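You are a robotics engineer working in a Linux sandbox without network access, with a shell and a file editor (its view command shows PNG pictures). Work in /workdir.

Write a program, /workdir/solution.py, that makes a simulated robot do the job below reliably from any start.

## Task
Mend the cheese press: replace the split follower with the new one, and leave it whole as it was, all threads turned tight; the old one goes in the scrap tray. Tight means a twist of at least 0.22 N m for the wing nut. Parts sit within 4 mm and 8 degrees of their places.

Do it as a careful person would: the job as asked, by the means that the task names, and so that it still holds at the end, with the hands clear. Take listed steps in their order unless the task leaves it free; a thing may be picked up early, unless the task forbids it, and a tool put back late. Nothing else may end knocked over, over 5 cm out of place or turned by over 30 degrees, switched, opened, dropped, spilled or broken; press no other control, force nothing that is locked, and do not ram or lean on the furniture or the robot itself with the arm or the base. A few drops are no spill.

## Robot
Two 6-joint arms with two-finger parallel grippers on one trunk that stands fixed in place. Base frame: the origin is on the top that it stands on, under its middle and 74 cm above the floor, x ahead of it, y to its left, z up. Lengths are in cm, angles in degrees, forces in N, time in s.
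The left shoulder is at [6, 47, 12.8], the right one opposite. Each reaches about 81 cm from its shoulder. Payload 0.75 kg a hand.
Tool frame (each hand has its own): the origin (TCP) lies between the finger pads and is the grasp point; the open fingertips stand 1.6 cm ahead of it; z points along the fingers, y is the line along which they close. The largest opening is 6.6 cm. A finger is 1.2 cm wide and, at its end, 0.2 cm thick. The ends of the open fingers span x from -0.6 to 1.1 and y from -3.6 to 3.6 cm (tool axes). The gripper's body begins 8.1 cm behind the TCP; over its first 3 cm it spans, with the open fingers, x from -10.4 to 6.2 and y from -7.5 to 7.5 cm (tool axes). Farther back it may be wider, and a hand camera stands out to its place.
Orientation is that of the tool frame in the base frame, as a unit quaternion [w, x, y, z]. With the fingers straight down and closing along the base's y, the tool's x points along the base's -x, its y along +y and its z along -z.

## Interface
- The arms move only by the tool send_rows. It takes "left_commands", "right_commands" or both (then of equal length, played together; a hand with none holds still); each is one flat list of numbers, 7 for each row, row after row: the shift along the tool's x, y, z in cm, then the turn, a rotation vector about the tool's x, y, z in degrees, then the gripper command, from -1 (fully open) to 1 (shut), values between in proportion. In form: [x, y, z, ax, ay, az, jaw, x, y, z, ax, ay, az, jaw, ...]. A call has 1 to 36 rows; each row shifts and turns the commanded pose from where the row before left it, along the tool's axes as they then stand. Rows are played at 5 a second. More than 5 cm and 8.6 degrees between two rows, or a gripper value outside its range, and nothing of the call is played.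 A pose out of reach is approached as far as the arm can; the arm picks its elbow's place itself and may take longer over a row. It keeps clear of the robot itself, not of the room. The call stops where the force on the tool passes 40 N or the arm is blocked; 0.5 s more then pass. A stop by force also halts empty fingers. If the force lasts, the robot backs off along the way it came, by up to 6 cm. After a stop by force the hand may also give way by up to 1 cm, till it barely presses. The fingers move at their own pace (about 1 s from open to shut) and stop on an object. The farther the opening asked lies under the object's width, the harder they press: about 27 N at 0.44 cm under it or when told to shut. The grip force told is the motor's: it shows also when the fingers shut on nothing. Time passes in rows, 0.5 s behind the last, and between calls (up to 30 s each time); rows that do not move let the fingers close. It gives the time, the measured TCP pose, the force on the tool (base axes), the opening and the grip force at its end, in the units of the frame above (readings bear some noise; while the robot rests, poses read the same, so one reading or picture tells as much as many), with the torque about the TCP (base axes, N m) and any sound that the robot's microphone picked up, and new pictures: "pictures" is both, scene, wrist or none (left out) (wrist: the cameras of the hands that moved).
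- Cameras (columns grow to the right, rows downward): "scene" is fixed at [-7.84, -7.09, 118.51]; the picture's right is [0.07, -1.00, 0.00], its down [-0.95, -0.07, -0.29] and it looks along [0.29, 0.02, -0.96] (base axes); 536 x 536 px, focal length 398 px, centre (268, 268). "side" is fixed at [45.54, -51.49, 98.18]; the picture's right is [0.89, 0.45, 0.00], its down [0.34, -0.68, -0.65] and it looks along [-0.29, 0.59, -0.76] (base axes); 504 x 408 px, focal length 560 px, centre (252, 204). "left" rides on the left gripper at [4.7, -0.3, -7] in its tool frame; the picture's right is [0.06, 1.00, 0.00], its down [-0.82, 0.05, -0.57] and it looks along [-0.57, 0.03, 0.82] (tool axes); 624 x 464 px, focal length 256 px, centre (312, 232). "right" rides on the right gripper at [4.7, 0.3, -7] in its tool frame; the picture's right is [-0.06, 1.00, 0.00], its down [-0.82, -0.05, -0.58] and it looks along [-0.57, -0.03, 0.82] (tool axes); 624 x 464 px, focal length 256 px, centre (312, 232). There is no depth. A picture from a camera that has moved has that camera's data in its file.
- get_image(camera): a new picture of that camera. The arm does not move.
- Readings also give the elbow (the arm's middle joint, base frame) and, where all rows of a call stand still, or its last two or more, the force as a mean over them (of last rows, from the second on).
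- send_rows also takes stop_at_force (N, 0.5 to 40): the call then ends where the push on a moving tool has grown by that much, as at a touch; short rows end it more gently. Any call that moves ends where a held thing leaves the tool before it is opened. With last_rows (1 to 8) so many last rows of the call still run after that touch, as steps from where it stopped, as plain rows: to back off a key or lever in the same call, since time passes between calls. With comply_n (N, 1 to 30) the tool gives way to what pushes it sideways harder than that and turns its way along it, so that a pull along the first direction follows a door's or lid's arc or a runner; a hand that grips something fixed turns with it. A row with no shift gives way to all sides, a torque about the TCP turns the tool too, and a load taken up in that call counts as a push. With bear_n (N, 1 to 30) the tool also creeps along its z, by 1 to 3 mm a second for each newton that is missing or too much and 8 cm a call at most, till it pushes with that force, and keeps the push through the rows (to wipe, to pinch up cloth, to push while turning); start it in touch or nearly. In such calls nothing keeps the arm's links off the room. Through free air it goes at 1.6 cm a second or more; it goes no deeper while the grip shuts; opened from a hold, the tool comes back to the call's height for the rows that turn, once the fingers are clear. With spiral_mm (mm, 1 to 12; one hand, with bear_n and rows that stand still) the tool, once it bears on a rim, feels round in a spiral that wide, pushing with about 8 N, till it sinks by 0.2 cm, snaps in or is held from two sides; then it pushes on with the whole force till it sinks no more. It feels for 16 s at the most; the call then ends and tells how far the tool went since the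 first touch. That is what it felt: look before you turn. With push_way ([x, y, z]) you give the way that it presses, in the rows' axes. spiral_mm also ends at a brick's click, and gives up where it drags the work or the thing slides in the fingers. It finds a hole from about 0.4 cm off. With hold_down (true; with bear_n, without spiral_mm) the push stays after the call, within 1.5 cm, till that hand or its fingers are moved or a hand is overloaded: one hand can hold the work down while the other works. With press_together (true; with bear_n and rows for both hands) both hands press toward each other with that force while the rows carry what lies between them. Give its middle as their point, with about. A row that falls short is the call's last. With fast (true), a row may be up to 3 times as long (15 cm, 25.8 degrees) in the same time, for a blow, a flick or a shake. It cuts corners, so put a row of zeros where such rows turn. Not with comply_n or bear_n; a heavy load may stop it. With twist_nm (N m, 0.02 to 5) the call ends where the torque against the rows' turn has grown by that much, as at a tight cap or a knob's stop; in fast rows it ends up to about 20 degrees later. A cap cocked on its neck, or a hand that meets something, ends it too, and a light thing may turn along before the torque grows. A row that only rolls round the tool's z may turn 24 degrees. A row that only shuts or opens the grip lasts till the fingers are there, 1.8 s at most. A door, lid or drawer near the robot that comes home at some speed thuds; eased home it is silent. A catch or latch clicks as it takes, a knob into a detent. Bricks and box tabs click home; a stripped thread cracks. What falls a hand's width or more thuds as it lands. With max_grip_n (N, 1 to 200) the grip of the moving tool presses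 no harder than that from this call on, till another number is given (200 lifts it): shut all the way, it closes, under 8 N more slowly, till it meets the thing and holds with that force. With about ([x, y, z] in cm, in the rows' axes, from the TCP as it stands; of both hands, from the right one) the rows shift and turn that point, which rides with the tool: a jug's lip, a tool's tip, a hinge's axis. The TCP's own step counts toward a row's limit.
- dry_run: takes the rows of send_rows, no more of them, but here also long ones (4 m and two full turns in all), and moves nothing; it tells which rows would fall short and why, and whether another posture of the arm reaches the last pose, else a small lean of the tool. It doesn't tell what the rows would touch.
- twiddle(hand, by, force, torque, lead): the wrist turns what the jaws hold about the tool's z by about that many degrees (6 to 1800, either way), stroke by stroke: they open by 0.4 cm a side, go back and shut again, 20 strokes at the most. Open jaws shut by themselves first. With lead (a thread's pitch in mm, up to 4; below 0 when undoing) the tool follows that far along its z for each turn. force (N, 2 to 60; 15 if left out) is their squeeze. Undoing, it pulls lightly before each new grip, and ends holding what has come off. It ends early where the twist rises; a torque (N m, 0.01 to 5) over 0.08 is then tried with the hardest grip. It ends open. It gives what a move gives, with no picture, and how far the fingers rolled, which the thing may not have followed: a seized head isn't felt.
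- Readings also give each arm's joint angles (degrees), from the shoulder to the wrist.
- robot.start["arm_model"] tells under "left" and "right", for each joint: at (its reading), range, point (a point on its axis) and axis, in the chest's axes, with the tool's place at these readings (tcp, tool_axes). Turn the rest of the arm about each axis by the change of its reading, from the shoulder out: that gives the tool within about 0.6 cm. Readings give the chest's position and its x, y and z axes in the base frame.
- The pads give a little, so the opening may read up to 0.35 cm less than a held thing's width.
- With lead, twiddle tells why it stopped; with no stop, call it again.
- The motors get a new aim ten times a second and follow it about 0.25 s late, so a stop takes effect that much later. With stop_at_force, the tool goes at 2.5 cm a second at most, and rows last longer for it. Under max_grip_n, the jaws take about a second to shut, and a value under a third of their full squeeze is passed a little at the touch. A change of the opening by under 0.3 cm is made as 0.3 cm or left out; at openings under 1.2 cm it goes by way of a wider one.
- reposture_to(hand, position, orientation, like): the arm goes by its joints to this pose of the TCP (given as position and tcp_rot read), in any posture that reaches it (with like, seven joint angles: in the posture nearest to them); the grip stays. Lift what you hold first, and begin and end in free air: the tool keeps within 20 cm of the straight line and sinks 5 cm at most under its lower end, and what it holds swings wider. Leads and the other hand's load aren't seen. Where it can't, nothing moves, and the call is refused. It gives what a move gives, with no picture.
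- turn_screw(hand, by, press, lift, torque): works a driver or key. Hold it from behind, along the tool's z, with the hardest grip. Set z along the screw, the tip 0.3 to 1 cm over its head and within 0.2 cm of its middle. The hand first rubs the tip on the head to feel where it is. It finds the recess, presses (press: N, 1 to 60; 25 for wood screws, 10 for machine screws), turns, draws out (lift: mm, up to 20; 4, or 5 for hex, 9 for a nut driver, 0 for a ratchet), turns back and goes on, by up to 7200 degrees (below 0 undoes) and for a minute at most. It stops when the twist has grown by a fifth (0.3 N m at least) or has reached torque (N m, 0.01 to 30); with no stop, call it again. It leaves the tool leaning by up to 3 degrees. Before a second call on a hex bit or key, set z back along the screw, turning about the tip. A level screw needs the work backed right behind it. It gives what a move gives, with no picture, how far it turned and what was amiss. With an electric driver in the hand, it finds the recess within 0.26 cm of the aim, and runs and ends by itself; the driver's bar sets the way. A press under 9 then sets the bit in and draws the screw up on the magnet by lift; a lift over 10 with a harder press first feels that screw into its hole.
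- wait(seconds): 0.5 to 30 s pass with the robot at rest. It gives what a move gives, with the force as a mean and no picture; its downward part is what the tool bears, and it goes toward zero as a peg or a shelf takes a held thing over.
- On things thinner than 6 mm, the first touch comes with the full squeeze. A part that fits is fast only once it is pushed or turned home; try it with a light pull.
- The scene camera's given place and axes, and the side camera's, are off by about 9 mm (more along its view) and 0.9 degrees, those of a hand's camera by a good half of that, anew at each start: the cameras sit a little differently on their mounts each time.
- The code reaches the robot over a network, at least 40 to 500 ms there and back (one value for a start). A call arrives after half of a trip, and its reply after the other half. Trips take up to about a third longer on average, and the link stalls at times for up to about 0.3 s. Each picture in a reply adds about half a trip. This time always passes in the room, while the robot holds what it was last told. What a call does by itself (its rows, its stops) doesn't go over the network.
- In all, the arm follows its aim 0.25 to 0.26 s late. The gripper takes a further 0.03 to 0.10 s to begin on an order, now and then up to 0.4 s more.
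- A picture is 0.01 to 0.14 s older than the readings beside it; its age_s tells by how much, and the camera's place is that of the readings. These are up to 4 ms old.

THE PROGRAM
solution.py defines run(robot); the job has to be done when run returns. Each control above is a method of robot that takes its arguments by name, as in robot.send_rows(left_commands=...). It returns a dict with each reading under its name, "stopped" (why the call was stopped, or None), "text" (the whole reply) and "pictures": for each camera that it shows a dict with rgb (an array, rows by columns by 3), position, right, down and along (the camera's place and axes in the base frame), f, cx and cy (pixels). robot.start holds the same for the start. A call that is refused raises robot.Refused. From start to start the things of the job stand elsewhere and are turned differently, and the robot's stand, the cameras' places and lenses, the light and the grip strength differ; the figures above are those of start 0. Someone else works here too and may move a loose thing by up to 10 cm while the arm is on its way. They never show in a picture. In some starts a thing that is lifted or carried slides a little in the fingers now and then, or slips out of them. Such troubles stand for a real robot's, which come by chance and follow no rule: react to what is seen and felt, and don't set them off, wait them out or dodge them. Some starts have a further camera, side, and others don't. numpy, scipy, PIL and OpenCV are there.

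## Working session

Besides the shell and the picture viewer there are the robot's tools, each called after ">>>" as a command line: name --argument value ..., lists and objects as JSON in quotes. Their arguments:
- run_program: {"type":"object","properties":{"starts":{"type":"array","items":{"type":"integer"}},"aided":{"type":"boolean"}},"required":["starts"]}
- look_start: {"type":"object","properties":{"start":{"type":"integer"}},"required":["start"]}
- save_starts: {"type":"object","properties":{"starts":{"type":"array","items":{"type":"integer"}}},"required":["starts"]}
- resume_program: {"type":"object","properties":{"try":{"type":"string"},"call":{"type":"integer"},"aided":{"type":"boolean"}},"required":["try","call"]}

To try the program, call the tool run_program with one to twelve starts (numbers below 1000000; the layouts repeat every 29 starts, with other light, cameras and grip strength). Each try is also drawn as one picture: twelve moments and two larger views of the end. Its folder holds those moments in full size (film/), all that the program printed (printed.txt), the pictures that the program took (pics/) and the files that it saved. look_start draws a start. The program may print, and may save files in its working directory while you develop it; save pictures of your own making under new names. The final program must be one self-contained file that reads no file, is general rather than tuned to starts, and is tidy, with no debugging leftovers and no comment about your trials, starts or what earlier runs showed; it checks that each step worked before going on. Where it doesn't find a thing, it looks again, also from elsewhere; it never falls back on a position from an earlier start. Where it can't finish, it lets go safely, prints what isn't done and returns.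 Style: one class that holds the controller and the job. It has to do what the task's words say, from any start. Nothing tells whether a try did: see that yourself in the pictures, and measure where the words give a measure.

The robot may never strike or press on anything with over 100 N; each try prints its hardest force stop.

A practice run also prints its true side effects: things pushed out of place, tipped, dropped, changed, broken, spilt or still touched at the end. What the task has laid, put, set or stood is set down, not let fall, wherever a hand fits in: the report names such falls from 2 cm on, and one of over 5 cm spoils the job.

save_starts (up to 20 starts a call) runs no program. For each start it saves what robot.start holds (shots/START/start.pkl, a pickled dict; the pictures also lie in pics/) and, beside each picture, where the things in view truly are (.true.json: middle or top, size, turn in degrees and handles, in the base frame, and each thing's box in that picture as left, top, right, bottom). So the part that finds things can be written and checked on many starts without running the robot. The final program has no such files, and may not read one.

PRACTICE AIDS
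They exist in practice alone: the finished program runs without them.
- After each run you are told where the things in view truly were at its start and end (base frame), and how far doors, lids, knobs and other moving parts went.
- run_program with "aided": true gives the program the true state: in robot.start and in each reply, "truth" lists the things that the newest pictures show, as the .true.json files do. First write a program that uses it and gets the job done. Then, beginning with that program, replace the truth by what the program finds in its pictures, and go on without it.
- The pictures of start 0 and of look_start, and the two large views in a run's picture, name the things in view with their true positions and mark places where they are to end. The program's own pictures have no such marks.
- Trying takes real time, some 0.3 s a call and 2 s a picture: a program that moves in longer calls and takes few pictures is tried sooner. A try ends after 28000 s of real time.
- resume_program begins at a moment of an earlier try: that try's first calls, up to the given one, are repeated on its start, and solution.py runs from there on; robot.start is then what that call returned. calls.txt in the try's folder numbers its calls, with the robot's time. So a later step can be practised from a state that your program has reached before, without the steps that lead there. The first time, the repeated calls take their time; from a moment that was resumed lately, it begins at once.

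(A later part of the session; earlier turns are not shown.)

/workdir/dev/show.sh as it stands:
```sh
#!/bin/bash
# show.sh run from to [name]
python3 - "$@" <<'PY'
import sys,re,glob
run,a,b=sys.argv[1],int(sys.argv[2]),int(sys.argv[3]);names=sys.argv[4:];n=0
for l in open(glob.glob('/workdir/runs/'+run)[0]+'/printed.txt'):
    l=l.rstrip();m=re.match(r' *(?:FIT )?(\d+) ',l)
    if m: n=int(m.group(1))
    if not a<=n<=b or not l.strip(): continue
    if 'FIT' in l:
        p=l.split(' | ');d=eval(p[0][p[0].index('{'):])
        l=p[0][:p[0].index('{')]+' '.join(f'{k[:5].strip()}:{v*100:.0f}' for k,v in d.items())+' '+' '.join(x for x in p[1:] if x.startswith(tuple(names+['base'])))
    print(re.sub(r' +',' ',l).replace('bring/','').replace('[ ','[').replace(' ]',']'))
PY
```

```bash
cd /workdir && dev/show.sh 008_start22 319 347 new | grep -v "settle/move"; dev/show.sh 008_start22 348 376 block| grep -v "settle/move"; dev/show.sh 008_start22 377 402 bar| grep -v "settle/move"; dev/show.sh 008_start22 403 432 first| grep -v "settle/move"
```

```text
319 t538 take/reach/travel l 26 [19.44 2.9 9.95] F [0.5 -0.9 5.5] Tz 0.0 w 4.98
 FIT 320 take/look left:94 new f:89 tray:51 new follower [-0.51 0.33 -0.05]
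321 t540 take/move l 2 [19.62 2.85 5.46] F [0.5 -2.1 5.7] Tz -0.08 w 4.98
 FIT 322 take/look left:95 new f:77 tray:55 new follower [-0.51 0.34 -0.05]
 SETTLED [-0.09 -0.09 -0.01] [-0.19 0.04 0.21]
328 t547 take/grip l 2 [19.21 2.74 3.3] F [4.5 -11.7 0.2] Tz 0.0 w 2.03
329 t549 take/rise/move l 5 [19.14 2.87 4.81] F [1.7 -1.8 -8.7] Tz 0.08 w 2.03
 FIT 330 take/look left:77 new f:61 new follower [-0.48 0.46 -0.08] tilt 0.8/1
331 t554 put/reach/travel l 18 [9.07 25.34 16.54] F [0.9 0.5 4.9] Tz 0.01 w 2.03
 FIT 332 put/look base:100 block:87 first:71 left:73 new f:62 secon:71 tray:30 base [-0.84 0.25 -0.05] y1.3 new follower [-0.81 0.41 0.08] tilt 2.5/2
 SETTLED [0.05 -0.03 0.08] [-0.15 0.06 0.04]
 FIT 334 put/look base:100 block:65 first:66 left:71 mould:0 new f:66 secon:71 tray:32 base [-0.78 0.29 -0.05] y1.3 new follower [-0.81 0.4 0.03] tilt 0.4/2
 SETTLED [0.04 0.06 -0.06] [0.35 0.32 -0.08]
340 t562 put/move l 3 [9.14 24.88 14.13] F [0.8 0.3 4.9] Tz 0.01 w 2.03
 FIT 341 put/look base:74 block:77 first:100 left:74 mould:40 new f:58 secon:80 tray:28 base [-0.74 0.31 -0.05] y1.5 new follower [-0.8 0.41 -0.04] tilt 0.3/2
342 t565 put/move l 6 [9.24 24.89 12.19] F [-0.8 -1.3 10.4] Tz -0.04 w 2.03
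 FIT 343 put/look base:96 block:86 first:88 left:75 mould:57 new f:71 secon:85 tray:35 base [-0.78 0.27 -0.05] y1.3 new follower [-0.85 0.38 0.03] tilt 1.4/0
344 t567 put/grip l 2 [9.31 24.94 12.01] F [2. -1.1 5.5] Tz 0.0 w 5.04
345 t568 put/rise/move l 3 [9.21 25.04 15.61] F [0.1 -1.4 -6.8] Tz 0.03 w 5.04
 FIT 346 put/look base:83 block:81 first:91 left:92 mould:61 new f:69 secon:81 split:52 tray:51 base [-0.79 0.27 -0.05] y1.3 new follower [-0.82 0.33 0.05]
347 t570 take/grip l 2 [9.22 25.01 15.67] F [-0.7 -2.9 -6.4] Tz -0.04 w 6.59
348 t574 take/reach/travel l 15 [-9.28 33.62 11.48] F [0.3 0.3 4.9] Tz -0.06 w 6.59
 FIT 349 take/look base:73 block:76 left:98 pan:45 tray:12 base [-0.8 0.26 -0.05] y1.2 block [-1.02 0.13 -0.02]
350 t576 take/move l 2 [-9.09 33.47 7.24] F [-1.3 0.5 6.1] Tz -0.05 w 6.59
 FIT 351 take/look base:77 block:49 left:97 pan:54 tray:0 base [-0.76 0.27 -0.05] y1.2 block [-1.02 0.13 -0.02]
 SETTLED [-0.05 0. 0.06] [0.12 -0.05 -0.07]
356 t583 take/grip l 2 [-9.18 33.53 4.71] F [1. 1.5 2.3] Tz 0.03 w 4.64
357 t584 take/rise/move l 5 [-9.32 33.51 6.66] F [-1.6 -0.4 -9.] Tz -0.04 w 4.64
 FIT 358 take/look base:80 block:45 left:98 tray:12 base [-0.78 0.28 -0.05] y1.0 block [-1.04 -0.01 -0.17]
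359 t590 put/reach/travel l 20 [9.15 25.34 18.59] F [-0.1 -1.7 5.5] Tz -0.07 w 4.64
 FIT 360 put/look base:92 block:83 first:87 left:100 mould:70 new f:79 pan:52 secon:76 split:29 tray:32 base [-0.78 0.3 -0.05] y1.1 block [-0.83 0.32 0.04] tilt 1.3/1
 SETTLED [-0.07 -0.01 -0.05] [-0.05 -0.12 0.02]
 FIT 363 put/look base:95 block:76 first:75 left:98 mould:71 new f:67 secon:77 split:54 tray:27 base [-0.79 0.29 -0.05] y1.2 block [-0.86 0.29 -0.03]
 SETTLED [-0.04 -0. -0.02] [-0.16 -0.13 -0.03]
369 t599 put/move l 4 [9.07 25.12 16.44] F [0.5 0.1 5.3] Tz -0.03 w 4.64
 FIT 370 put/look base:92 block:54 first:83 left:98 mould:66 new f:76 secon:81 split:39 tray:31 base [-0.79 0.3 -0.05] y1.1 block [-0.82 0.35 -0.03]
371 t602 put/move l 5 [9.23 25.09 14.96] F [0.2 -2.9 3.] Tz -0.05 w 4.64 STOP stopped in row 5 (left hand): the force on the tool changed by as much as was asked; the commanded pose now li
 FIT 372 put/look base:93 block:49 first:85 left:92 mould:60 new f:71 secon:81 split:35 tray:40 base [-0.79 0.3 -0.05] y1.2 block [-0.81 0.31 0.01]
373 t604 put/grip l 2 [9.2 25.23 14.96] F [-0.5 2.3 -1.8] Tz 0.03 w 6.59
374 t605 put/rise/move l 3 [9.16 25.21 18.78] F [2.1 -1.6 -6.8] Tz 0.01 w 6.59
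 FIT 375 put/look base:79 block:47 first:80 left:95 mould:70 new f:65 pan:58 secon:79 split:35 tray:48 base [-0.78 0.3 -0.05] y1.1 block [-0.78 0.31 0.]
376 t608 take/grip l 2 [9.16 25.2 18.87] F [0.6 -3.4 -3.5] Tz -0.02 w 5.6
377 t616 take/reach/travel l 35 [26.7 47.06 8.86] F [-0.1 -0.5 4.3] Tz 0.02 w 5.6
 FIT 378 take/look bar:61 left:100 bar [-0.97 0.48 -0.01] y0.5
379 t617 take/move l 2 [26.88 47.48 4.17] F [1.4 0.2 5.] Tz 0.08 w 5.6
 FIT 380 take/look bar:52 left:100 bar [-0.97 0.48 -0.01] y0.5
 SETTLED [0.04 -0.01 -0.02] [0.13 0. 0.26]
382 t620 take/grip l 2 [26.94 47.57 1.84] F [-4.5 -0.2 2.] Tz -0.01 w 3.12
383 t622 take/rise/move l 5 [26.9 47.52 3.92] F [1.7 -1. -10.6] Tz 0.05 w 3.12
 FIT 384 take/look bar:54 left:81 bar [-0.92 0.54 -0.1] y0.5
385 t631 put/reach/travel l 36 [15.14 27.17 24.94] F [-1.8 3.4 -5.1] Tz 0.0 w 3.12
386 t633 put/reach/travel l 9 [8.94 25.45 21.75] F [1.8 -8.1 3.6] Tz -0.03 w 3.12
 FIT 387 put/look bar:54 base:94 block:100 first:74 left:94 mould:79 new f:58 pan:77 bar [-0.79 0.32 0.04] y0.7 tilt 1.5/1 base [-0.75 0.33 -0.05] y1.0
 SETTLED [0.04 -0.02 -0.03] [-0.09 -0. -0.16]
 FIT 389 put/look bar:59 base:97 block:100 first:67 left:92 mould:73 new f:64 pan:71 bar [-0.75 0.39 0.05] y1.0 base [-0.72 0.34 -0.05] y1.0
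 SETTLED [0.03 0.06 -0.13] [0.15 0.55 0.02]
395 t642 put/move l 3 [9.03 25.3 20.] F [-0.5 -5.1 4.6] Tz -0.06 w 3.12
 FIT 396 put/look bar:52 base:88 block:100 first:70 left:95 mould:60 new f:57 pan:55 bar [-0.8 0.36 0.03] y0.0 base [-0.73 0.32 -0.05] y0.9
397 t645 put/move l 8 [9. 25.37 17.25] F [-1. -0.4 6.] Tz -0.05 w 3.12
 FIT 398 put/look bar:61 base:63 block:71 first:77 left:91 mould:58 new f:62 pan:100 bar [-0.83 0.32 0.15] y1.1 tilt 0.7/1 base [-0.76 0.32 -0.05] y1.1
399 t647 put/grip l 2 [9.04 25.41 17.05] F [1.8 -2.5 4.3] Tz -0.03 w 5.62
400 t648 put/rise/move l 3 [9. 25.49 20.55] F [1.2 -1.9 -5.7] Tz 0.0 w 5.62
 FIT 401 put/look bar:71 base:90 block:81 first:78 left:99 mould:82 new f:70 pan:59 bar [-0.92 0.24 0.02] y0.2 base [-0.76 0.31 -0.05] y1.1
402 t650 take/grip l 2 [8.99 25.53 20.66] F [0.6 -4.1 -4.2] Tz 0.0 w 4.43
403 t656 take/reach/travel l 21 [24.05 14.62 8.83] F [-0.1 -1. 5.2] Tz 0.03 w 4.43
 FIT 404 take/look first:56 left:100 secon:49 first nut [-0.61 0.45 0.04] y1.0
405 t657 take/move l 2 [24.19 14.35 5.1] F [0.5 -0.2 5.6] Tz -0.11 w 4.43
 FIT 406 take/look first:65 left:100 secon:42 first nut [-0.61 0.45 0.04] y1.0
 SETTLED [0.07 -0.03 -0.03] [-0.2 -0.07 -0.06]
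411 t663 take/grip l 2 [24.33 14.39 2.17] F [0.7 -2.4 -1.2] Tz -0.05 w 1.67
412 t665 take/rise/move l 5 [24.25 14.54 4.02] F [1. -0.8 -8.2] Tz 0.07 w 1.67
 FIT 413 take/look first:73 left:78 secon:44 first nut [-0.64 0.52 0.04] y1.2 tilt 1.5/0
414 t670 put/reach/travel l 18 [18.38 30.59 22.42] F [4.2 -5.7 4.9] Tz 0.02 w 1.67
 FIT 415 put/look bar:51 base:67 block:79 first:73 left:78 mould:75 new f:42 pan:31 secon:75 base [-0.74 0.26 -0.05] y1.2 first nut [-0.82 0.52 0.12] y0.8 tilt 1.4/1
 SETTLED [-0.01 -0.04 -0.08] [-0.04 -0.19 -0.06]
 FIT 417 put/look bar:46 base:82 block:74 first:72 left:80 mould:71 new f:54 pan:26 secon:54 base [-0.78 0.26 -0.05] y1.3 first nut [-0.87 0.51 0.13] y1.3 tilt 0.5/2
 SETTLED [-0.02 -0. 0.02] [-0.06 -0.13 0.1]
419 t675 put/move l 4 [18.67 30.37 19.88] F [-0.5 -1.7 5.6] Tz 0.0 w 1.67
 FIT 420 put/look bar:54 base:78 block:72 first:59 left:80 mould:70 new f:57 pan:31 secon:69 base [-0.75 0.31 -0.05] y1.3 first nut [-0.85 0.51 0.14] y1.0 tilt 0.8/3
421 t676 put/move l 1 [18.63 30.35 19.78] F [5.4 -3.3 10.] Tz -0.08 w 1.67
 FIT 422 put/look bar:54 base:74 block:85 first:58 left:79 mould:72 new f:26 pan:27 secon:43 base [-0.86 0.28 -0.05] y1.3 first nut [-0.84 0.47 -0.] y0.5
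423 t679 put/grip l 2 [18.54 30.32 19.72] F [3.1 -2.5 4.6] Tz -0.01 w 4.39
424 t680 put/rise/move l 3 [18.42 30.33 23.84] F [-3.7 4.4 -5.9] Tz 0.0 w 4.39
 FIT 425 put/look bar:63 base:90 block:74 first:76 left:98 mould:82 new f:74 pan:24 secon:77 base [-0.84 0.27 -0.05] y1.2 first nut [-0.83 0.43 -0.04] y0.8
426 t682 run_down/straddle/grip l 2 [18.44 30.36 23.89] F [-1.4 1.8 -5.] Tz 0.03 w 6.57
427 t684 run_down/straddle/reach/travel l 4 [18.32 30.6 24.39] F [4.6 -6.5 4.9] Tz -0.02 w 6.57
 FIT 428 run_down/straddle/look bar:64 base:80 block:70 first:78 left:99 mould:66 new f:71 pan:34 secon:77 base [-0.87 0.31 -0.05] y1.1 first nut [-0.84 0.46 -0.04] y0.6
429 t686 run_down/straddle/roll l 1 [18.33 30.59 24.26] F [4.5 -5.3 5.3] Tz -0.04 w 6.57
 FIT 430 run_down/straddle/look bar:63 base:80 block:62 first:73 left:96 mould:78 new f:78 pan:24 secon:73 base [-0.85 0.31 -0.05] y1.1 first nut [-0.82 0.47 -0.04] y0.6
431 t687 run_down/straddle/move l 2 [18.22 30.85 20.99] F [4. -6.5 5.3] Tz -0.01 w 6.57
 FIT 432 run_down/straddle/look bar:54 base:62 block:72 first:68 left:98 mould:49 new f:7 pan:30 secon:50 base [-0.82 0.24 -0.05] y1.1 first nut [-0.8 0.4 -0.04] y0.5
```

```bash
cd /workdir; wc -l src/*.py dev/*.py; cat src/a_head.py
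```

```text
   344 src/a_head.py
   155 src/b_model.py
   163 src/c_see.py
   147 src/d_map.py
   110 src/e_move.py
   192 src/f_job.py
    20 dev/e1.py
    16 dev/e2.py
    23 dev/e3.py
    31 dev/e4.py
    13 dev/ed.py
    75 dev/exp_base.py
    62 dev/fing0.py
    27 dev/fing1.py
    63 dev/harness.py
    24 dev/lv.py
    20 dev/mont.py
     8 dev/nutlog.py
     9 dev/plot.py
    26 dev/rp.py
    16 dev/t0.py
    28 dev/t1.py
    29 dev/t2.py
    27 dev/t3.py
    13 dev/t4.py
    15 dev/t5.py
    24 dev/t6.py
    37 dev/t7.py
    20 dev/t8.py
    16 dev/t9.py
   135 dev/v0.py
    24 dev/x1.py
  1912 total
"""Mend the cheese press: swap its split follower for the new one.

The wing nuts, the bar and the pusher block are set down on the table, the
split follower goes into the scrap tray, and the press is built up again round
the new one.

Arms, cameras and parts form one model with a common Kalman filter. Each picture
corrects it: the model's outlines are fitted to the edges seen. That yields the
parts' places, how they sit in the fingers, and the errors of the arms' joints
and the cameras' mounts. Lengths are in cm; poses are 4 x 4 matrices.
"""
import itertools
from types import SimpleNamespace

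import cv2
import numpy as np
from scipy import ndimage
from scipy.spatial import ConvexHull
from scipy.spatial.transform import Rotation

DEG = np.pi / 180
inv = np.linalg.inv
norm = np.linalg.norm

# The robot.
HANDS = ("left", "right")
JOINTS = [0, 1, 3, 4, 5, 6]  # which of the seven readings are real joints
STICTION = np.array([0.2, 0.4, 0.4, 0.15, 0.25, 0.25]) * DEG  # how far each joint trails its aim
JOINT_ERROR = np.array([0.8, 0.6, 0.8, 2.5, 2.5, 2.5]) * DEG
FULL_OPENING = 6.6
FINGERTIP = np.array([0.42, 0.0, 1.62])  # middle of the fingertips in the tool frame
LINK_LENGTH, LINK_RADIUS = 30.3, 3.0  # upper arm and forearm
HAND_LENGTH = 20.0  # wrist to TCP
WRIST_REACH = 58.6  # shoulder to wrist with the elbow still bent
HAND_OUTLINE = np.array([(x, side * y, z) for side in (1, -1) for x, y, z in (
    (6.2, 1, -7), (3, 4, -6), (3, 7.5, -6), (-3, 7.5, -6), (-3, 4, -6), (-7, 2.2, -8), (-10.6, 2.2, -8))])
FINGERS_DOWN = np.diag([-1.0, 1.0, -1.0, 1.0])
REST = np.array([24.0, 0.0, 19.0])  # an idle hand's place, from its shoulder
MAST_FOOT, MAST_LEAN, MAST_RADIUS = (0, 0, 8.3), (0, -20 * DEG, 0), 2.2  # the trunk's camera mast
UNKNOWN_HEIGHT = 27.0  # allowed for whatever else stands on the table

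# The press. Its x runs along the bar; a part's origin is the middle of its foot.
NUTS = ("first nut", "second nut")
FOLLOWERS = ("split follower", "new follower")
SEATS = {
    "pan": (0, 0, 3.0), "mould": (0, 0, 3.4), "split follower": (0, 0, 9.0),
    "new follower": (0, 0, 9.0), "block": (0, 0, 10.2), "bar": (0, 0, 15.2),
    "first nut": (10, 0, 17.0), "second nut": (-10, 0, 17.0),
}
STUD_TOP = 18.5
TRAY_FLOOR = 0.4
THREAD_START = 17.75  # height of a nut that sits loose on its stud
THREAD_PITCH = 0.125
TIGHT_TORQUE = 0.45  # N m as read, which includes the wrist's friction

# Colours (RGB) in a picture exposed for the table top.
COLOURS = {
    "table": (200, 140, 85), "pale": (285, 240, 170), "wood": (232, 162, 92),
    "white": (280, 258, 228), "steel": (215, 198, 170), "dark": (100, 80, 60),
    "hole": (95, 62, 38), "brass": (160, 112, 40), "red": (205, 62, 52),
    "black": (38, 34, 30),
}
SHADES = np.array([0.0, -0.24, -0.75])  # log brightness of a top, a flank and a bore


class Setback(Exception):
    """A step went wrong in a way that another go may put right."""


class Unfinished(Exception):
    """The job can't be completed."""


# --------------------------------------------------------------------- poses

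def rigid(shift=(0, 0, 0), turn=(0, 0, 0)):
    pose = np.eye(4)
    pose[:3, :3] = cv2.Rodrigues(np.array(turn, float))[0]
    pose[:3, 3] = shift
    return pose


def upright(point, yaw=0.0):
    return rigid(point, (0, 0, yaw * DEG))


def carry(pose, points):
    return np.asarray(points, float) @ pose[:3, :3].T + pose[:3, 3]


def unit(vectors):
    return vectors / (norm(vectors, axis=-1, keepdims=True) + 1e-12)


def wrap(angle, period=360.0):
    return (angle + period / 2) % period - period / 2


def bearing(vector):
    return np.arctan2(vector[1], vector[0]) / DEG


def yaw_of(pose):
    return bearing(pose[:2, 0])


def tilt_of(pose):
    return np.arccos(np.clip(pose[2, 2], -1, 1)) / DEG


def turn_of(pose):
    return Rotation.from_matrix(pose[:3, :3]).as_rotvec()


def adjoint(pose):
    """Maps a small shift and turn in the pose's own axes to a twist in the base frame."""
    axes = pose[:3, :3]
    return np.block([[axes, np.cross(pose[:3, 3], axes.T).T], [np.zeros((3, 3)), axes]])


def spread(shift, turn):
    """Standard deviations of a pose, from cm and degrees (one number or three each)."""
    return np.r_[np.broadcast_to(shift, 3), np.broadcast_to(turn, 3) * DEG]


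def lattice(*axes):
    return np.stack(np.meshgrid(*axes, indexing="ij"), -1).reshape(-1, len(axes)).astype(float)


def steps(extent, step):
    """Evenly spaced values from -extent to extent."""
    return np.arange(-int(extent / step), int(extent / step) + 1) * step


def raised(pose, height):
    return rigid((0, 0, height)) @ pose


def stance(point, heading, lean=0.0):
    """The tool's pose with the fingertips at a point, its camera looking along `heading`."""
    return upright(point, heading) @ rigid(turn=(0, -lean * DEG, 0)) @ FINGERS_DOWN @ rigid(-FINGERTIP)


def to_polar(shoulder, pose):
    """A tool's pose as radius, azimuth, height, roll and two angles of tilt."""
    offset = pose[:2, 3] - shoulder[:2]
    local = inv(upright(pose[:3, 3], bearing(offset))) @ pose @ FINGERS_DOWN
    tilt = unit(np.cross((0, 0, 1), local[:3, 2])) * tilt_of(local)
    return np.r_[norm(offset), bearing(offset), pose[2, 3], yaw_of(rigid(turn=-tilt * DEG) @ local), tilt[:2]]


def from_polar(shoulder, polar):
    radius, azimuth, height, roll, *tilt = polar
    return (upright((*shoulder[:2], 0), azimuth) @ rigid((radius, 0, height), np.r_[tilt, 0] * DEG)
            @ upright((0, 0, 0), roll) @ FINGERS_DOWN)


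MAP_CORNER, MAP_SHAPE = np.array([-40, -64, 0]), (105, 129, 50)  # the workspace, in cells of 1 cm
MAP_POINTS = MAP_CORNER + lattice(range(MAP_SHAPE[0]), range(MAP_SHAPE[1]), [0])


def look_up(chart, points):
    """A flat or solid map's values at these points."""
    cells = np.moveaxis(points - MAP_CORNER, -1, 0)[:chart.ndim]
    return ndimage.map_coordinates(chart, cells, order=1, mode="nearest")


# -------------------------------------------------------------------- solids

def prism(colour, corners, traced=True):
    """A convex solid. Only the outlines of traced solids are sought in pictures."""
    corners = np.array(corners, float)
    planes = np.unique(ConvexHull(corners).equations.round(6), axis=0)
    on = abs(corners @ planes[:, :3].T + planes[:, 3]) < 1e-4
    lines = [(corners[i], corners[j]) for i, j in itertools.combinations(range(len(corners)), 2)
             if (on[i] & on[j]).sum() > 1]
    return SimpleNamespace(colour=colour, traced=traced, planes=planes, lines=lines)


def box(colour, x, y, z, traced=True):
    return prism(colour, lattice(x, y, z), traced)


def drum(colour, radius, z, bore=0.0, at=(0, 0), traced=True):
    """An upright cylinder or tube."""
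    return SimpleNamespace(colour=colour, traced=traced, planes=None, radius=radius, bore=bore,
                           z=np.array(z, float), at=np.array(at, float))


def finger_solids(opening):
    end = [(0.94, 0, 1.62), (-0.1, 0, 1.62), (0.94, 0.05, 1.62), (-0.1, 0.05, 1.62)]
    waist = [(1.48, 0.18, -1), (-0.9, 0.18, -1), (1.48, 1.1, -1), (-0.9, 1.1, -1)]
    root = [(2.6, 0.3, -5), (-2.3, 0.3, -5), (3.1, 4.5, -5), (-2.3, 4.5, -5)]
    return [prism("black", [(x, side * (opening / 2 + y), z) for x, y, z in corners], traced)
            for side in (1, -1) for corners, traced in ((end + waist, True), (waist + root, False))]


WING = [(0.62, 0.45), (0.62, 1.2), (1.5, 2.3), (1.85, 2.45), (2.2, 2.1), (2.1, 1.45), (1.3, 0.6)]
NUT = [drum("brass", 0.9, (0, 1.2), 0.43)] + [
    prism("brass", [(side * x, y, z) for x, z in WING for y in (-0.2, 0.2)]) for side in (1, -1)]
SOLIDS = {
    "mast": [drum("black", MAST_RADIUS, (0, 60), traced=False)],
    "stand": [drum("black", 4.8, (0, 8), traced=False)]
    + [drum("black", radius, (0, height), at=(6, y), traced=False)
       for radius, height in ((10.5, 1), (7.5, 8), (5, 17)) for y in (47, -47)]
    + [box("black", (-14.5, 6), (y - 5.5, y + 5.5), (0, 7), traced=False) for y in (47, -47)],
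    "tray": [box("red", (-8, 8), (-8, 8), (0, 2.5))],
    "base": [box("pale", (-12.5, 12.5), (-8, 8), (0, 2.9))]
    + [drum("hole", 0.35, (3, 3.9), at=at) for at in lattice((-5.07, 5.07), (-5.07, 5.07))]
    + [drum("steel", 0.4, (3, STUD_TOP - 0.08), at=(x, 0)) for x in (-10, 10)],
    "pan": [drum("steel", 6.6, (0, 1.6), 6.2), drum("dark", 6.2, (0, 0.4), traced=False)],
    "mould": [drum("white", 5.6, (0, 8), 5.2), drum("dark", 5.2, (0, 5.5), traced=False),
              drum("pale", 4.9, (0, 5.6), traced=False)],
    "split follower": [drum("dark", 5, (0, 1.2)), drum("dark", 1, (1.2, 3.1))],
    "new follower": [drum("pale", 5, (0, 1.2)), drum("pale", 1, (1.2, 3.1))],
    "block": [drum("wood", 2.4, (0, 5))],
    "bar": [box("wood", (-12.2, 12.2), (-1.6, 1.6), (0, 1.8))]
    + [drum("hole", 0.6, (1.79, 1.81), at=(x, 0)) for x in (-10, 10)],
    "first nut": NUT,
    "second nut": NUT,
}


def handling(length, breadth, height, tips, width, opening, entry, round_):
    """A part's size; the fingertips' height over its foot, the width gripped and the opening
    to come with; and the height over the table at which its foot enters the press."""
    return SimpleNamespace(length=length, breadth=breadth, height=height, tips=tips, width=width,
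                           opening=opening, entry=entry, round=round_)


PARTS = {
    **dict.fromkeys(NUTS, handling(4.4, 1.8, 2.5, 0.3, 1.8, 4.4, STUD_TOP, False)),
    **dict.fromkeys(FOLLOWERS, handling(10, 10, 3.1, 1.6, 2.0, 5.0, 11.4, True)),
    "bar": handling(24.4, 3.2, 1.8, 0.35, 3.2, 5.6, STUD_TOP, False),
    "block": handling(4.8, 4.8, 5.0, 3.0, 4.8, FULL_OPENING, 12.1, True),
}
TONES = np.log(np.array(list(COLOURS.values())) + 15.0)


def strike(solid, origin, ways):
    """Where rays first meet a solid: the distance, and the face as an index into SHADES."""
    if solid.planes is not None:
        facing = ways @ solid.planes[:, :3].T + 1e-12
        cuts = -(solid.planes[:, :3] @ origin + solid.planes[:, 3]) / facing
        entries = np.where(facing < 0, cuts, -np.inf)
        near, far = entries.max(1), np.where(facing > 0, cuts, np.inf).min(1)
        face = (solid.planes[entries.argmax(1), 2] < 0.6).astype(int)
    else:
        offset = origin[:2] - solid.at
        flat = (ways[:, :2] ** 2).sum(1) + 1e-12
        middle = -ways[:, :2] @ offset / flat
        outer, inner = (np.sqrt(np.maximum(middle ** 2 - (offset @ offset - r * r) / flat, 0))
                        for r in (solid.radius, solid.bore))
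        ends = (solid.z[:, None] - origin[2]) / (ways[:, 2] + 1e-12)
        near, far = np.maximum(ends.min(0), middle - outer), np.minimum(ends.max(0), middle + outer)
        in_bore = abs(near - middle) < inner
        face = np.where(in_bore, 2, near != ends.min(0))
        near = np.where(in_bore, middle + inner, near)
    return np.where((near < far) & (near > 0), near, np.inf), face


def outline(solid, eye, spacing):
    """Points and tangents on a solid's edges and flanks, `spacing` radians apart as seen from `eye`."""
    points, tangents = [], []
    if solid.planes is not None:
        lines = solid.lines
    else:
        lines = []
        offset = eye[:2] - solid.at
        if norm(offset) > solid.radius:
            for side in (1, -1):
                angle = bearing(offset) * DEG + side * np.arccos(solid.radius / norm(offset))
                foot = solid.at + solid.radius * np.array([np.cos(angle), np.sin(angle)])
                lines.append([np.r_[foot, z] for z in solid.z])
        for radius, z in zip((solid.radius, solid.radius, solid.bore), solid.z[[0, 1, 1]]):
            if radius:
                count = np.clip(2 * np.pi * radius / spacing / norm(np.r_[offset, eye[2] - z]), 8, 90)
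                angle = np.linspace(0, 2 * np.pi, int(count), endpoint=False)
                cos, sin = np.cos(angle), np.sin(angle)
                points.append(np.c_[solid.at + radius * np.c_[cos, sin], np.full_like(cos, z)])
                tangents.append(np.c_[-sin, cos, np.zeros_like(cos)])
    for a, b in lines:
        count = int(np.clip(norm(b - a) / spacing / norm((a + b) / 2 - eye), 1, 40))
        points.append(a + (np.arange(count)[:, None] + 0.5) / count * (b - a))
        tangents.append(np.tile(unit(b - a), (count, 1)))
    return np.vstack(points), np.vstack(tangents)


# ------------------------------------------------------------------ pictures

def camera_pose(picture):
    axes = np.array([picture["right"], picture["down"], picture["along"]]).T
    return rigid(picture["position"], Rotation.from_matrix(axes).as_rotvec())


def make_view(camera, picture):
    image = cv2.GaussianBlur(np.asarray(picture["rgb"], np.float32), (0, 0), 0.8) + 15
    return SimpleNamespace(eye=camera + " eye", image=image, tones=np.log(image), focal=picture["f"],
                           centre=np.array([picture["cx"], picture["cy"]]) - 0.5,
                           size=np.array(image.shape[1::-1]))


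def sample(image, pixels):
    """The image's colours at an (n, m, 2) array of pixels."""
    return cv2.remap(image, pixels.astype(np.float32), None, cv2.INTER_LINEAR,
                     borderMode=cv2.BORDER_REPLICATE)


def inside(view, pixels, margin=4):
    return ((pixels > margin) & (pixels < view.size - 1 - margin)).all(-1)


def subset(edges, keep):
    return SimpleNamespace(**{key: value[keep] for key, value in vars(edges).items()})


def nearest_edges(view, edges, reach):
    """Seeks across each outline point, within its `reach` in pixels, the step in colour that
    the model expects. Returns the distances in pixels and weights, 0 where there is none."""
    along = steps(reach.max() + 2.5, 0.5)
    line = np.sqrt(sample(view.image, edges.pixel[:, None] + along[:, None] * edges.normal[:, None]))
    change = 2 * (line[:, 4:] - line[:, :-4]) / line.mean(1, keepdims=True)
    rise = (change * unit(edges.step)[:, None]).sum(2)
    along = along[3:-3]
    before, peak, after = rise[:, :-2], rise[:, 1:-1], rise[:, 2:]
    expected = 0.5 * norm(edges.step, axis=1)[:, None]
    found = (peak >= before) & (peak >= after) & (peak > 0.03 + 0.12 * expected) & (abs(along) < reach[:, None])
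    merit = found * np.minimum(peak, 1.5 * expected) * np.exp(-(along / reach[:, None]) ** 2)
    best = np.arange(len(reach)), merit.argmax(1)
    curve = np.maximum(2 * peak[best] - before[best] - after[best], 1e-6)
    distance = along[best[1]] + 0.25 * (after[best] - before[best]) / curve
    return np.where(found[best], distance, 0), found[best] * np.minimum(peak[best] / 0.3, 1)


def likeness(view, edges, pixels, gap):
    """How well the picture shows the outline at each of many places (n, points, 2), up to 1."""
    weigh = np.array([[0.4, 0.4, 0.4], [4, -4, 0], [0, 3, -3]], np.float32).T  # hue counts most
    ahead = sample(view.tones, pixels + gap * edges.normal)
    behind = sample(view.tones, pixels - gap * edges.normal)
    seen, expected = (ahead - behind) @ weigh, edges.step @ weigh
    agreement = 2 * (seen * expected).sum(2) / ((seen ** 2).sum(2) + (expected ** 2).sum(1))
    return (np.maximum(agreement, 0) ** 2 * inside(view, pixels)).mean(1)
```

```bash
cd /workdir; cat src/b_model.py src/c_see.py
```

```text
class PressMender:
    """The controller and the job."""

    def __init__(self, robot):
        self.robot = robot
        start = robot.start
        chest = np.eye(4)
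        chest[:3, :3], chest[:3, 3] = np.array(start["chest axes"]).T, start["chest position"]
        self.arms = {hand: self.describe_arm(start["arm_model"][hand], chest) for hand in HANDS}
        names = [hand + tail for hand in HANDS for tail in (" arm", "", " eye")] + ["scene eye", *SOLIDS]
        self.nodes = {name: SimpleNamespace(parent=None, local=np.eye(4), solids=[],
                                            slot=slice(6 * i, 6 * i + 6))
                      for i, name in enumerate(names)}
        self.covariance = 1e-10 * np.eye(6 * len(names))
        self.table = self.clutter = np.zeros(MAP_SHAPE[:2], bool)
        self.spots = {}
        self.read(start)
        self.place("stand", None, np.eye(4), spread(0.01, 0.01))
        self.place("mast", "stand", rigid(MAST_FOOT, MAST_LEAN), spread(0.01, 0.01))
        self.place("scene eye", None, camera_pose(start["pictures"]["scene"]), spread((1, 1, 2), 0.8))
        for hand in HANDS:
            mount = inv(self.pose(hand + " arm")) @ camera_pose(start["pictures"][hand])
            self.loosen(hand + " arm", JOINT_ERROR)
            self.place(hand, hand + " arm", np.eye(4), spread(0.08, 0.2))
            self.place(hand + " eye", hand, mount, spread(0.6, 0.35))

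    # ------------------------------------------------------------ kinematics

    @staticmethod
    def describe_arm(model, chest):
        tool = rigid(model["tcp"], Rotation.from_matrix(np.array(model["tool_axes"]).T).as_rotvec())
        points = carry(chest, np.array(model["point"])[JOINTS])
        rest = np.array(model["at"])[JOINTS] * DEG
        return SimpleNamespace(
            points=points, axes=unit(np.array(model["axis"])[JOINTS] @ chest[:3, :3].T), rest=rest,
            tool=chest @ tool, shoulder=points[1], angles=rest, errors=np.zeros(6), lag=np.zeros(6),
            jaw=-1.0, opening=FULL_OPENING, force=np.zeros(3), twist=0.0)

    def forward(self, hand, angles):
        """The tool's pose at these joint angles, and each joint's twist in the base frame."""
        arm = self.arms[hand]
        pose, axes, points = np.eye(4), [], []
        for axis, point, angle in zip(arm.axes, arm.points, angles - arm.rest):
            axes.append(pose[:3, :3] @ axis)
            points.append(carry(pose, point))
            joint = rigid(turn=axis * angle)
            joint[:3, 3] = point - joint[:3, :3] @ point
            pose = pose @ joint
        return pose @ arm.tool, np.c_[np.cross(points, axes), axes].T

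    def inverse(self, hand, goal, angles):
        """The joint angles near `angles` that give the tool this pose."""
        for _ in range(12):
            pose, twists = self.forward(hand, angles)
            gap = inv(pose) @ goal
            change = np.linalg.lstsq(twists, adjoint(pose) @ np.r_[gap[:3, 3], turn_of(gap)], rcond=1e-5)[0]
            angles = angles + np.clip(change, -0.2, 0.2)
            if abs(change).max() < 1e-4:
                break
        return angles

    def read(self, reply):
        for hand, arm in self.arms.items():
            w, x, y, z = reply[hand + "_tcp_rot"]
            pose = rigid(reply[hand + "_position"], Rotation.from_quat([x, y, z, w]).as_rotvec())
            angles = self.inverse(hand, pose, np.array(reply[hand + "_joint angles"])[JOINTS] * DEG)
            # What the joint errors don't explain holds only near the posture where it was seen.
            kept = np.exp(-norm((angles - arm.angles) / np.array([25, 25, 25, 25, 25, 90]) / DEG))
            tool = self.nodes[hand]
            tool.local = rigid(kept * tool.local[:3, 3], kept * turn_of(tool.local))
            self.covariance[tool.slot] *= kept
            self.covariance[:, tool.slot] *= kept
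            self.loosen(hand, np.sqrt(1 - kept ** 2) * spread(0.08, 0.2))
            arm.angles, arm.opening = angles, reply[hand + "_gripper_width"]
            arm.force, arm.twist = np.array(reply[hand + "_wrist_force"]), reply[hand + "_ft_torque"][2]
        return reply

    # ------------------------------------------------------------- the model

    def pose(self, name):
        """Where a hand, camera or part truly is, as far as known."""
        if name is None:
            return np.eye(4)
        if name.endswith(" arm"):
            arm = self.arms[name.split()[0]]
            return self.forward(name.split()[0], arm.angles + arm.errors)[0]
        return self.pose(self.nodes[name].parent) @ self.nodes[name].local

    def position(self, name):
        return self.pose(name)[:3, 3]

    def sensitivity(self, name):
        """A node's twist in the base frame for a change in each of the filter's states."""
        if name is None:
            return np.zeros((6, len(self.covariance)))
        node = self.nodes[name]
        twists = self.sensitivity(node.parent)
        if name.endswith(" arm"):
            arm = self.arms[name.split()[0]]
            twists[:, node.slot] = self.forward(name.split()[0], arm.angles + arm.errors)[1]
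        else:
            twists[:, node.slot] = adjoint(self.pose(name))
        return twists

    def family(self, name):
        """A node and all that rides on it."""
        return [name] + [member for child, node in self.nodes.items() if node.parent == name
                         for member in self.family(child)]

    def loosen(self, name, deviations):
        slot = self.nodes[name].slot
        self.covariance[slot, slot] += np.diag(deviations ** 2)

    def place(self, name, parent, local, deviations):
        """Sets a node anew, forgetting what was known of it."""
        node = self.nodes[name]
        node.parent, node.local, node.solids = parent, local, SOLIDS.get(name, [])
        self.covariance[node.slot] = self.covariance[:, node.slot] = 0
        self.loosen(name, deviations)

    def hand_on(self, name, parent, deviations):
        """Lets a part ride on another parent from where it now is."""
        node, pose = self.nodes[name], self.pose(name)
        change = np.eye(len(self.covariance))
        change[node.slot] = inv(adjoint(pose)) @ (self.sensitivity(name) - self.sensitivity(parent))
        self.covariance = change @ self.covariance @ change.T
        node.parent, node.local = parent, inv(self.pose(parent)) @ pose
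        self.loosen(name, deviations)

    def correct(self, change):
        for name, node in self.nodes.items():
            if name.endswith(" arm"):
                arm = self.arms[name.split()[0]]
                arm.errors = arm.errors + change[node.slot]
            else:
                node.local = node.local @ rigid(change[node.slot][:3], change[node.slot][3:])

    def assume(self, name, local, deviations):
        """Tells the filter how a part must sit on its parent, and how strictly in each direction."""
        node = self.nodes[name]
        gap = inv(node.local) @ local
        gain = self.covariance[:, node.slot] @ inv(self.covariance[node.slot, node.slot] + np.diag(deviations ** 2))
        self.correct(gain @ np.r_[gap[:3, 3], turn_of(gap)])
        self.covariance = self.covariance - gain @ self.covariance[node.slot]

    def snapshot(self):
        return ([vars(item).copy() for item in (*self.nodes.values(), *self.arms.values())],
                self.covariance.copy())

    def restore(self, snapshot):
        for item, fields in zip((*self.nodes.values(), *self.arms.values()), snapshot[0]):
            vars(item).update(fields)
        self.covariance = snapshot[1].copy()


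    # ---------------------------------------------------------------- seeing

    def picture(self, camera):
        for hand in HANDS:
            self.nodes[hand].solids = finger_solids(self.arms[hand].opening) if hand == camera else []
        return make_view(camera, self.robot.get_image(camera=camera)["pictures"][camera])

    def project(self, view, points):
        seen = carry(inv(self.pose(view.eye)), points)
        return seen[..., :2] / np.maximum(seen[..., 2:], 1e-3) * view.focal + view.centre

    def rays(self, view, pixels):
        return unit(np.c_[(pixels - view.centre) / view.focal, np.ones(len(pixels))]
                    @ self.pose(view.eye)[:3, :3].T)

    def render(self, view, pixels, names):
        """The distance and tone that the model shows at these pixels; the table lies behind all."""
        eye, ways = self.position(view.eye), self.rays(view, pixels)
        depth, tone = np.full(len(ways), np.inf), np.tile(TONES[0], (len(ways), 1))
        for name in names:
            back = inv(self.pose(name))
            for solid in self.nodes[name].solids:
                distance, face = strike(solid, carry(back, eye), ways @ back[:3, :3].T)
                nearer = distance < depth
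                depth[nearer] = distance[nearer]
                shade = SHADES[face[nearer], None] * (solid.colour not in ("black", "brass"))
                tone[nearer] = TONES[list(COLOURS).index(solid.colour)] + shade
        return depth, tone

    def edges(self, view, names, hiding=None, spacing=4):
        """The points of these things' outlines that a view should show."""
        eye = self.position(view.eye)
        points, tangents, owners = [np.zeros((0, 3))], [np.zeros((0, 3))], []
        for name in names:
            pose = self.pose(name)
            for solid in self.nodes[name].solids:
                if solid.traced:
                    point, tangent = outline(solid, carry(inv(pose), eye), spacing / view.focal)
                    points.append(carry(pose, point))
                    tangents.append(tangent @ pose[:3, :3].T)
                    owners += [name] * len(point)
        point = np.vstack(points)
        pixel = self.project(view, point)
        normal = unit(self.project(view, point + 0.01 * np.vstack(tangents)) - pixel) @ [[0, 1], [-1, 0]]
        edges = subset(SimpleNamespace(point=point, pixel=pixel, normal=normal, owner=np.array(owners, str)),
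                       inside(view, pixel))
        probes = np.vstack([edges.pixel + side * edges.normal for side in (0, 1.5, -1.5)])
        depth, tone = self.render(view, probes, hiding or list(self.nodes))
        count = len(edges.pixel)
        edges.step = tone[count:2 * count] - tone[2 * count:]
        shown = depth[:count] > norm(edges.point - eye, axis=1) - 0.01
        return subset(edges, shown & (norm(edges.step, axis=1) > 0.15))

    def slopes(self, view, edges):
        """How far each outline point moves across itself, in pixels, for a change in each state."""
        eye = self.pose(view.eye)
        seen = carry(inv(eye), edges.point)
        across = edges.normal * view.focal / seen[:, 2:]
        gradient = np.c_[across, -(across * seen[:, :2]).sum(1) / seen[:, 2]] @ eye[:3, :3].T
        per_twist = np.c_[gradient, np.cross(edges.point, gradient)]
        slopes = -per_twist @ self.sensitivity(view.eye)
        for name in set(edges.owner):
            own = edges.owner == name
            slopes[own] += per_twist[own] @ self.sensitivity(name)
        return slopes

    def fit(self, view, names=None):
        """Corrects the model by a picture. Returns the share of each thing's outline that was found."""
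        names = names or list(self.nodes)
        prior, total = inv(self.covariance), np.zeros(len(self.covariance))
        for limit in (14, 8, 5, 3, 3):
            edges = self.edges(view, names)
            if not len(edges.point):
                return {}
            slopes = self.slopes(view, edges)
            reach = np.clip(3 * np.sqrt(((slopes @ self.covariance) * slopes).sum(1)), 3, limit)
            distance, strength = nearest_edges(view, edges, reach)
            miss = distance
            for scale in np.geomspace(1, 0.22, 6):
                weighted = slopes.T * (strength / 4 / (1 + (miss / (scale * reach)) ** 2) ** 2)
                information = weighted @ slopes + prior
                change = np.linalg.solve(information, weighted @ distance - prior @ total)
                miss = distance - slopes @ change
            self.correct(change)
            total += change
        covariance = inv(information)
        self.covariance = (covariance + covariance.T) / 2
        found = (strength > 0) & (abs(miss) < 1.2)
        weight = np.minimum(norm(edges.step, axis=1), 0.8)
        return {str(name): np.average(found[edges.owner == name], weights=weight[edges.owner == name])
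                for name in set(edges.owner)}

    def lock_on(self, view, names, moves):
        """Tries many rigid moves of an outline, and lets the filter account for the best one."""
        edges = self.edges(view, names, spacing=10)
        if len(edges.point) < 10:
            return
        pixels = self.project(view, np.array([carry(move, edges.point) for move in moves]))
        distance = ((pixels[likeness(view, edges, pixels, 3).argmax()] - edges.pixel) * edges.normal).sum(1)
        slopes = self.slopes(view, edges)
        self.correct(np.linalg.solve(slopes.T @ slopes + 100 * inv(self.covariance), slopes.T @ distance))

    def calibrate_camera(self, hand, view):
        """Finds how a hand's camera sits on its mount, from the fingers in its picture."""
        before = self.snapshot()
        shifts = lattice(steps(1.8, 0.15), steps(1.8, 0.15), steps(1.8, 0.25)) @ self.pose(view.eye)[:3, :3].T
        self.lock_on(view, [hand], [rigid(shift) for shift in shifts])
        if self.fit(view, [hand]).get(hand, 0) > 0.7:
            return True
        self.restore(before)
        return False

    def candidates(self, view, name, places, yaws, count=4):
        """The likeliest upright poses of a thing, with all that rides on it, among these places and yaws."""
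        node, family, scores = self.nodes[name], self.family(name), []
        local, middle = node.local, places.mean(0)
        for yaw in yaws:
            node.local = inv(self.pose(node.parent)) @ upright(middle, yaw)
            edges = self.edges(view, family, family, spacing=6)
            edges = subset(edges, slice(None, None, len(edges.point) // 90 + 1))
            pixels = self.project(view, edges.point + (places - middle)[:, None])
            scores.append(likeness(view, edges, pixels, 2.5) if len(edges.point) else np.zeros(len(places)))
        node.local = local
        best, poses = np.max(scores, 0), []
        for _ in range(count):
            index = best.argmax()
            if best[index] > 0:
                poses.append((upright(places[index], yaws[np.argmax(scores, 0)[index]]), best[index]))
            best[norm(places - places[index], axis=1) < 4] = 0
        return poses

    def find(self, view, name):
        """Seeks the press, the tray or a follower all over the table."""
        places = lattice(np.arange(-35, 50, 0.8), steps(44, 0.8), [0])
        places = places[inside(view, self.project(view, places))]
        yaws = np.arange(0, {"base": 180, "tray": 90}.get(name, 1), 7.5)
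        before = self.snapshot()
        self.place(name, None, np.eye(4), spread(1, 1))
        for pose, _ in self.candidates(view, name, places, yaws):
            self.restore(before)
            self.place(name, None, pose, spread((10, 10, 0.01), (0.02, 0.02, 10)))
            if self.fit(view, self.family(name)).get(name, 0) > 0.45:
                return True
        self.restore(before)
        return False

    def look(self, hand):
        """Takes a picture and brings the model up to date. Returns how well each thing was seen."""
        view = self.picture(hand)
        self.loosen("base", spread((0.1, 0.1, 0.001), (0.001, 0.001, 0.4)))
        if self.held(hand):
            self.loosen(self.held(hand), spread(0.1, 1))
        return self.fit(view)

    def first_look(self, hand):
        """A look with an arm whose errors are still unknown."""
        view = self.picture(hand)
        eye = self.pose(view.eye)
        turns = lattice(steps(10, 0.8), steps(10, 0.8), steps(6, 3)) * DEG
        things = [name for name in SOLIDS if self.nodes[name].solids]
        self.lock_on(view, things, [eye @ rigid(turn=turn) @ inv(eye) for turn in turns])
        return self.fit(view)
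```

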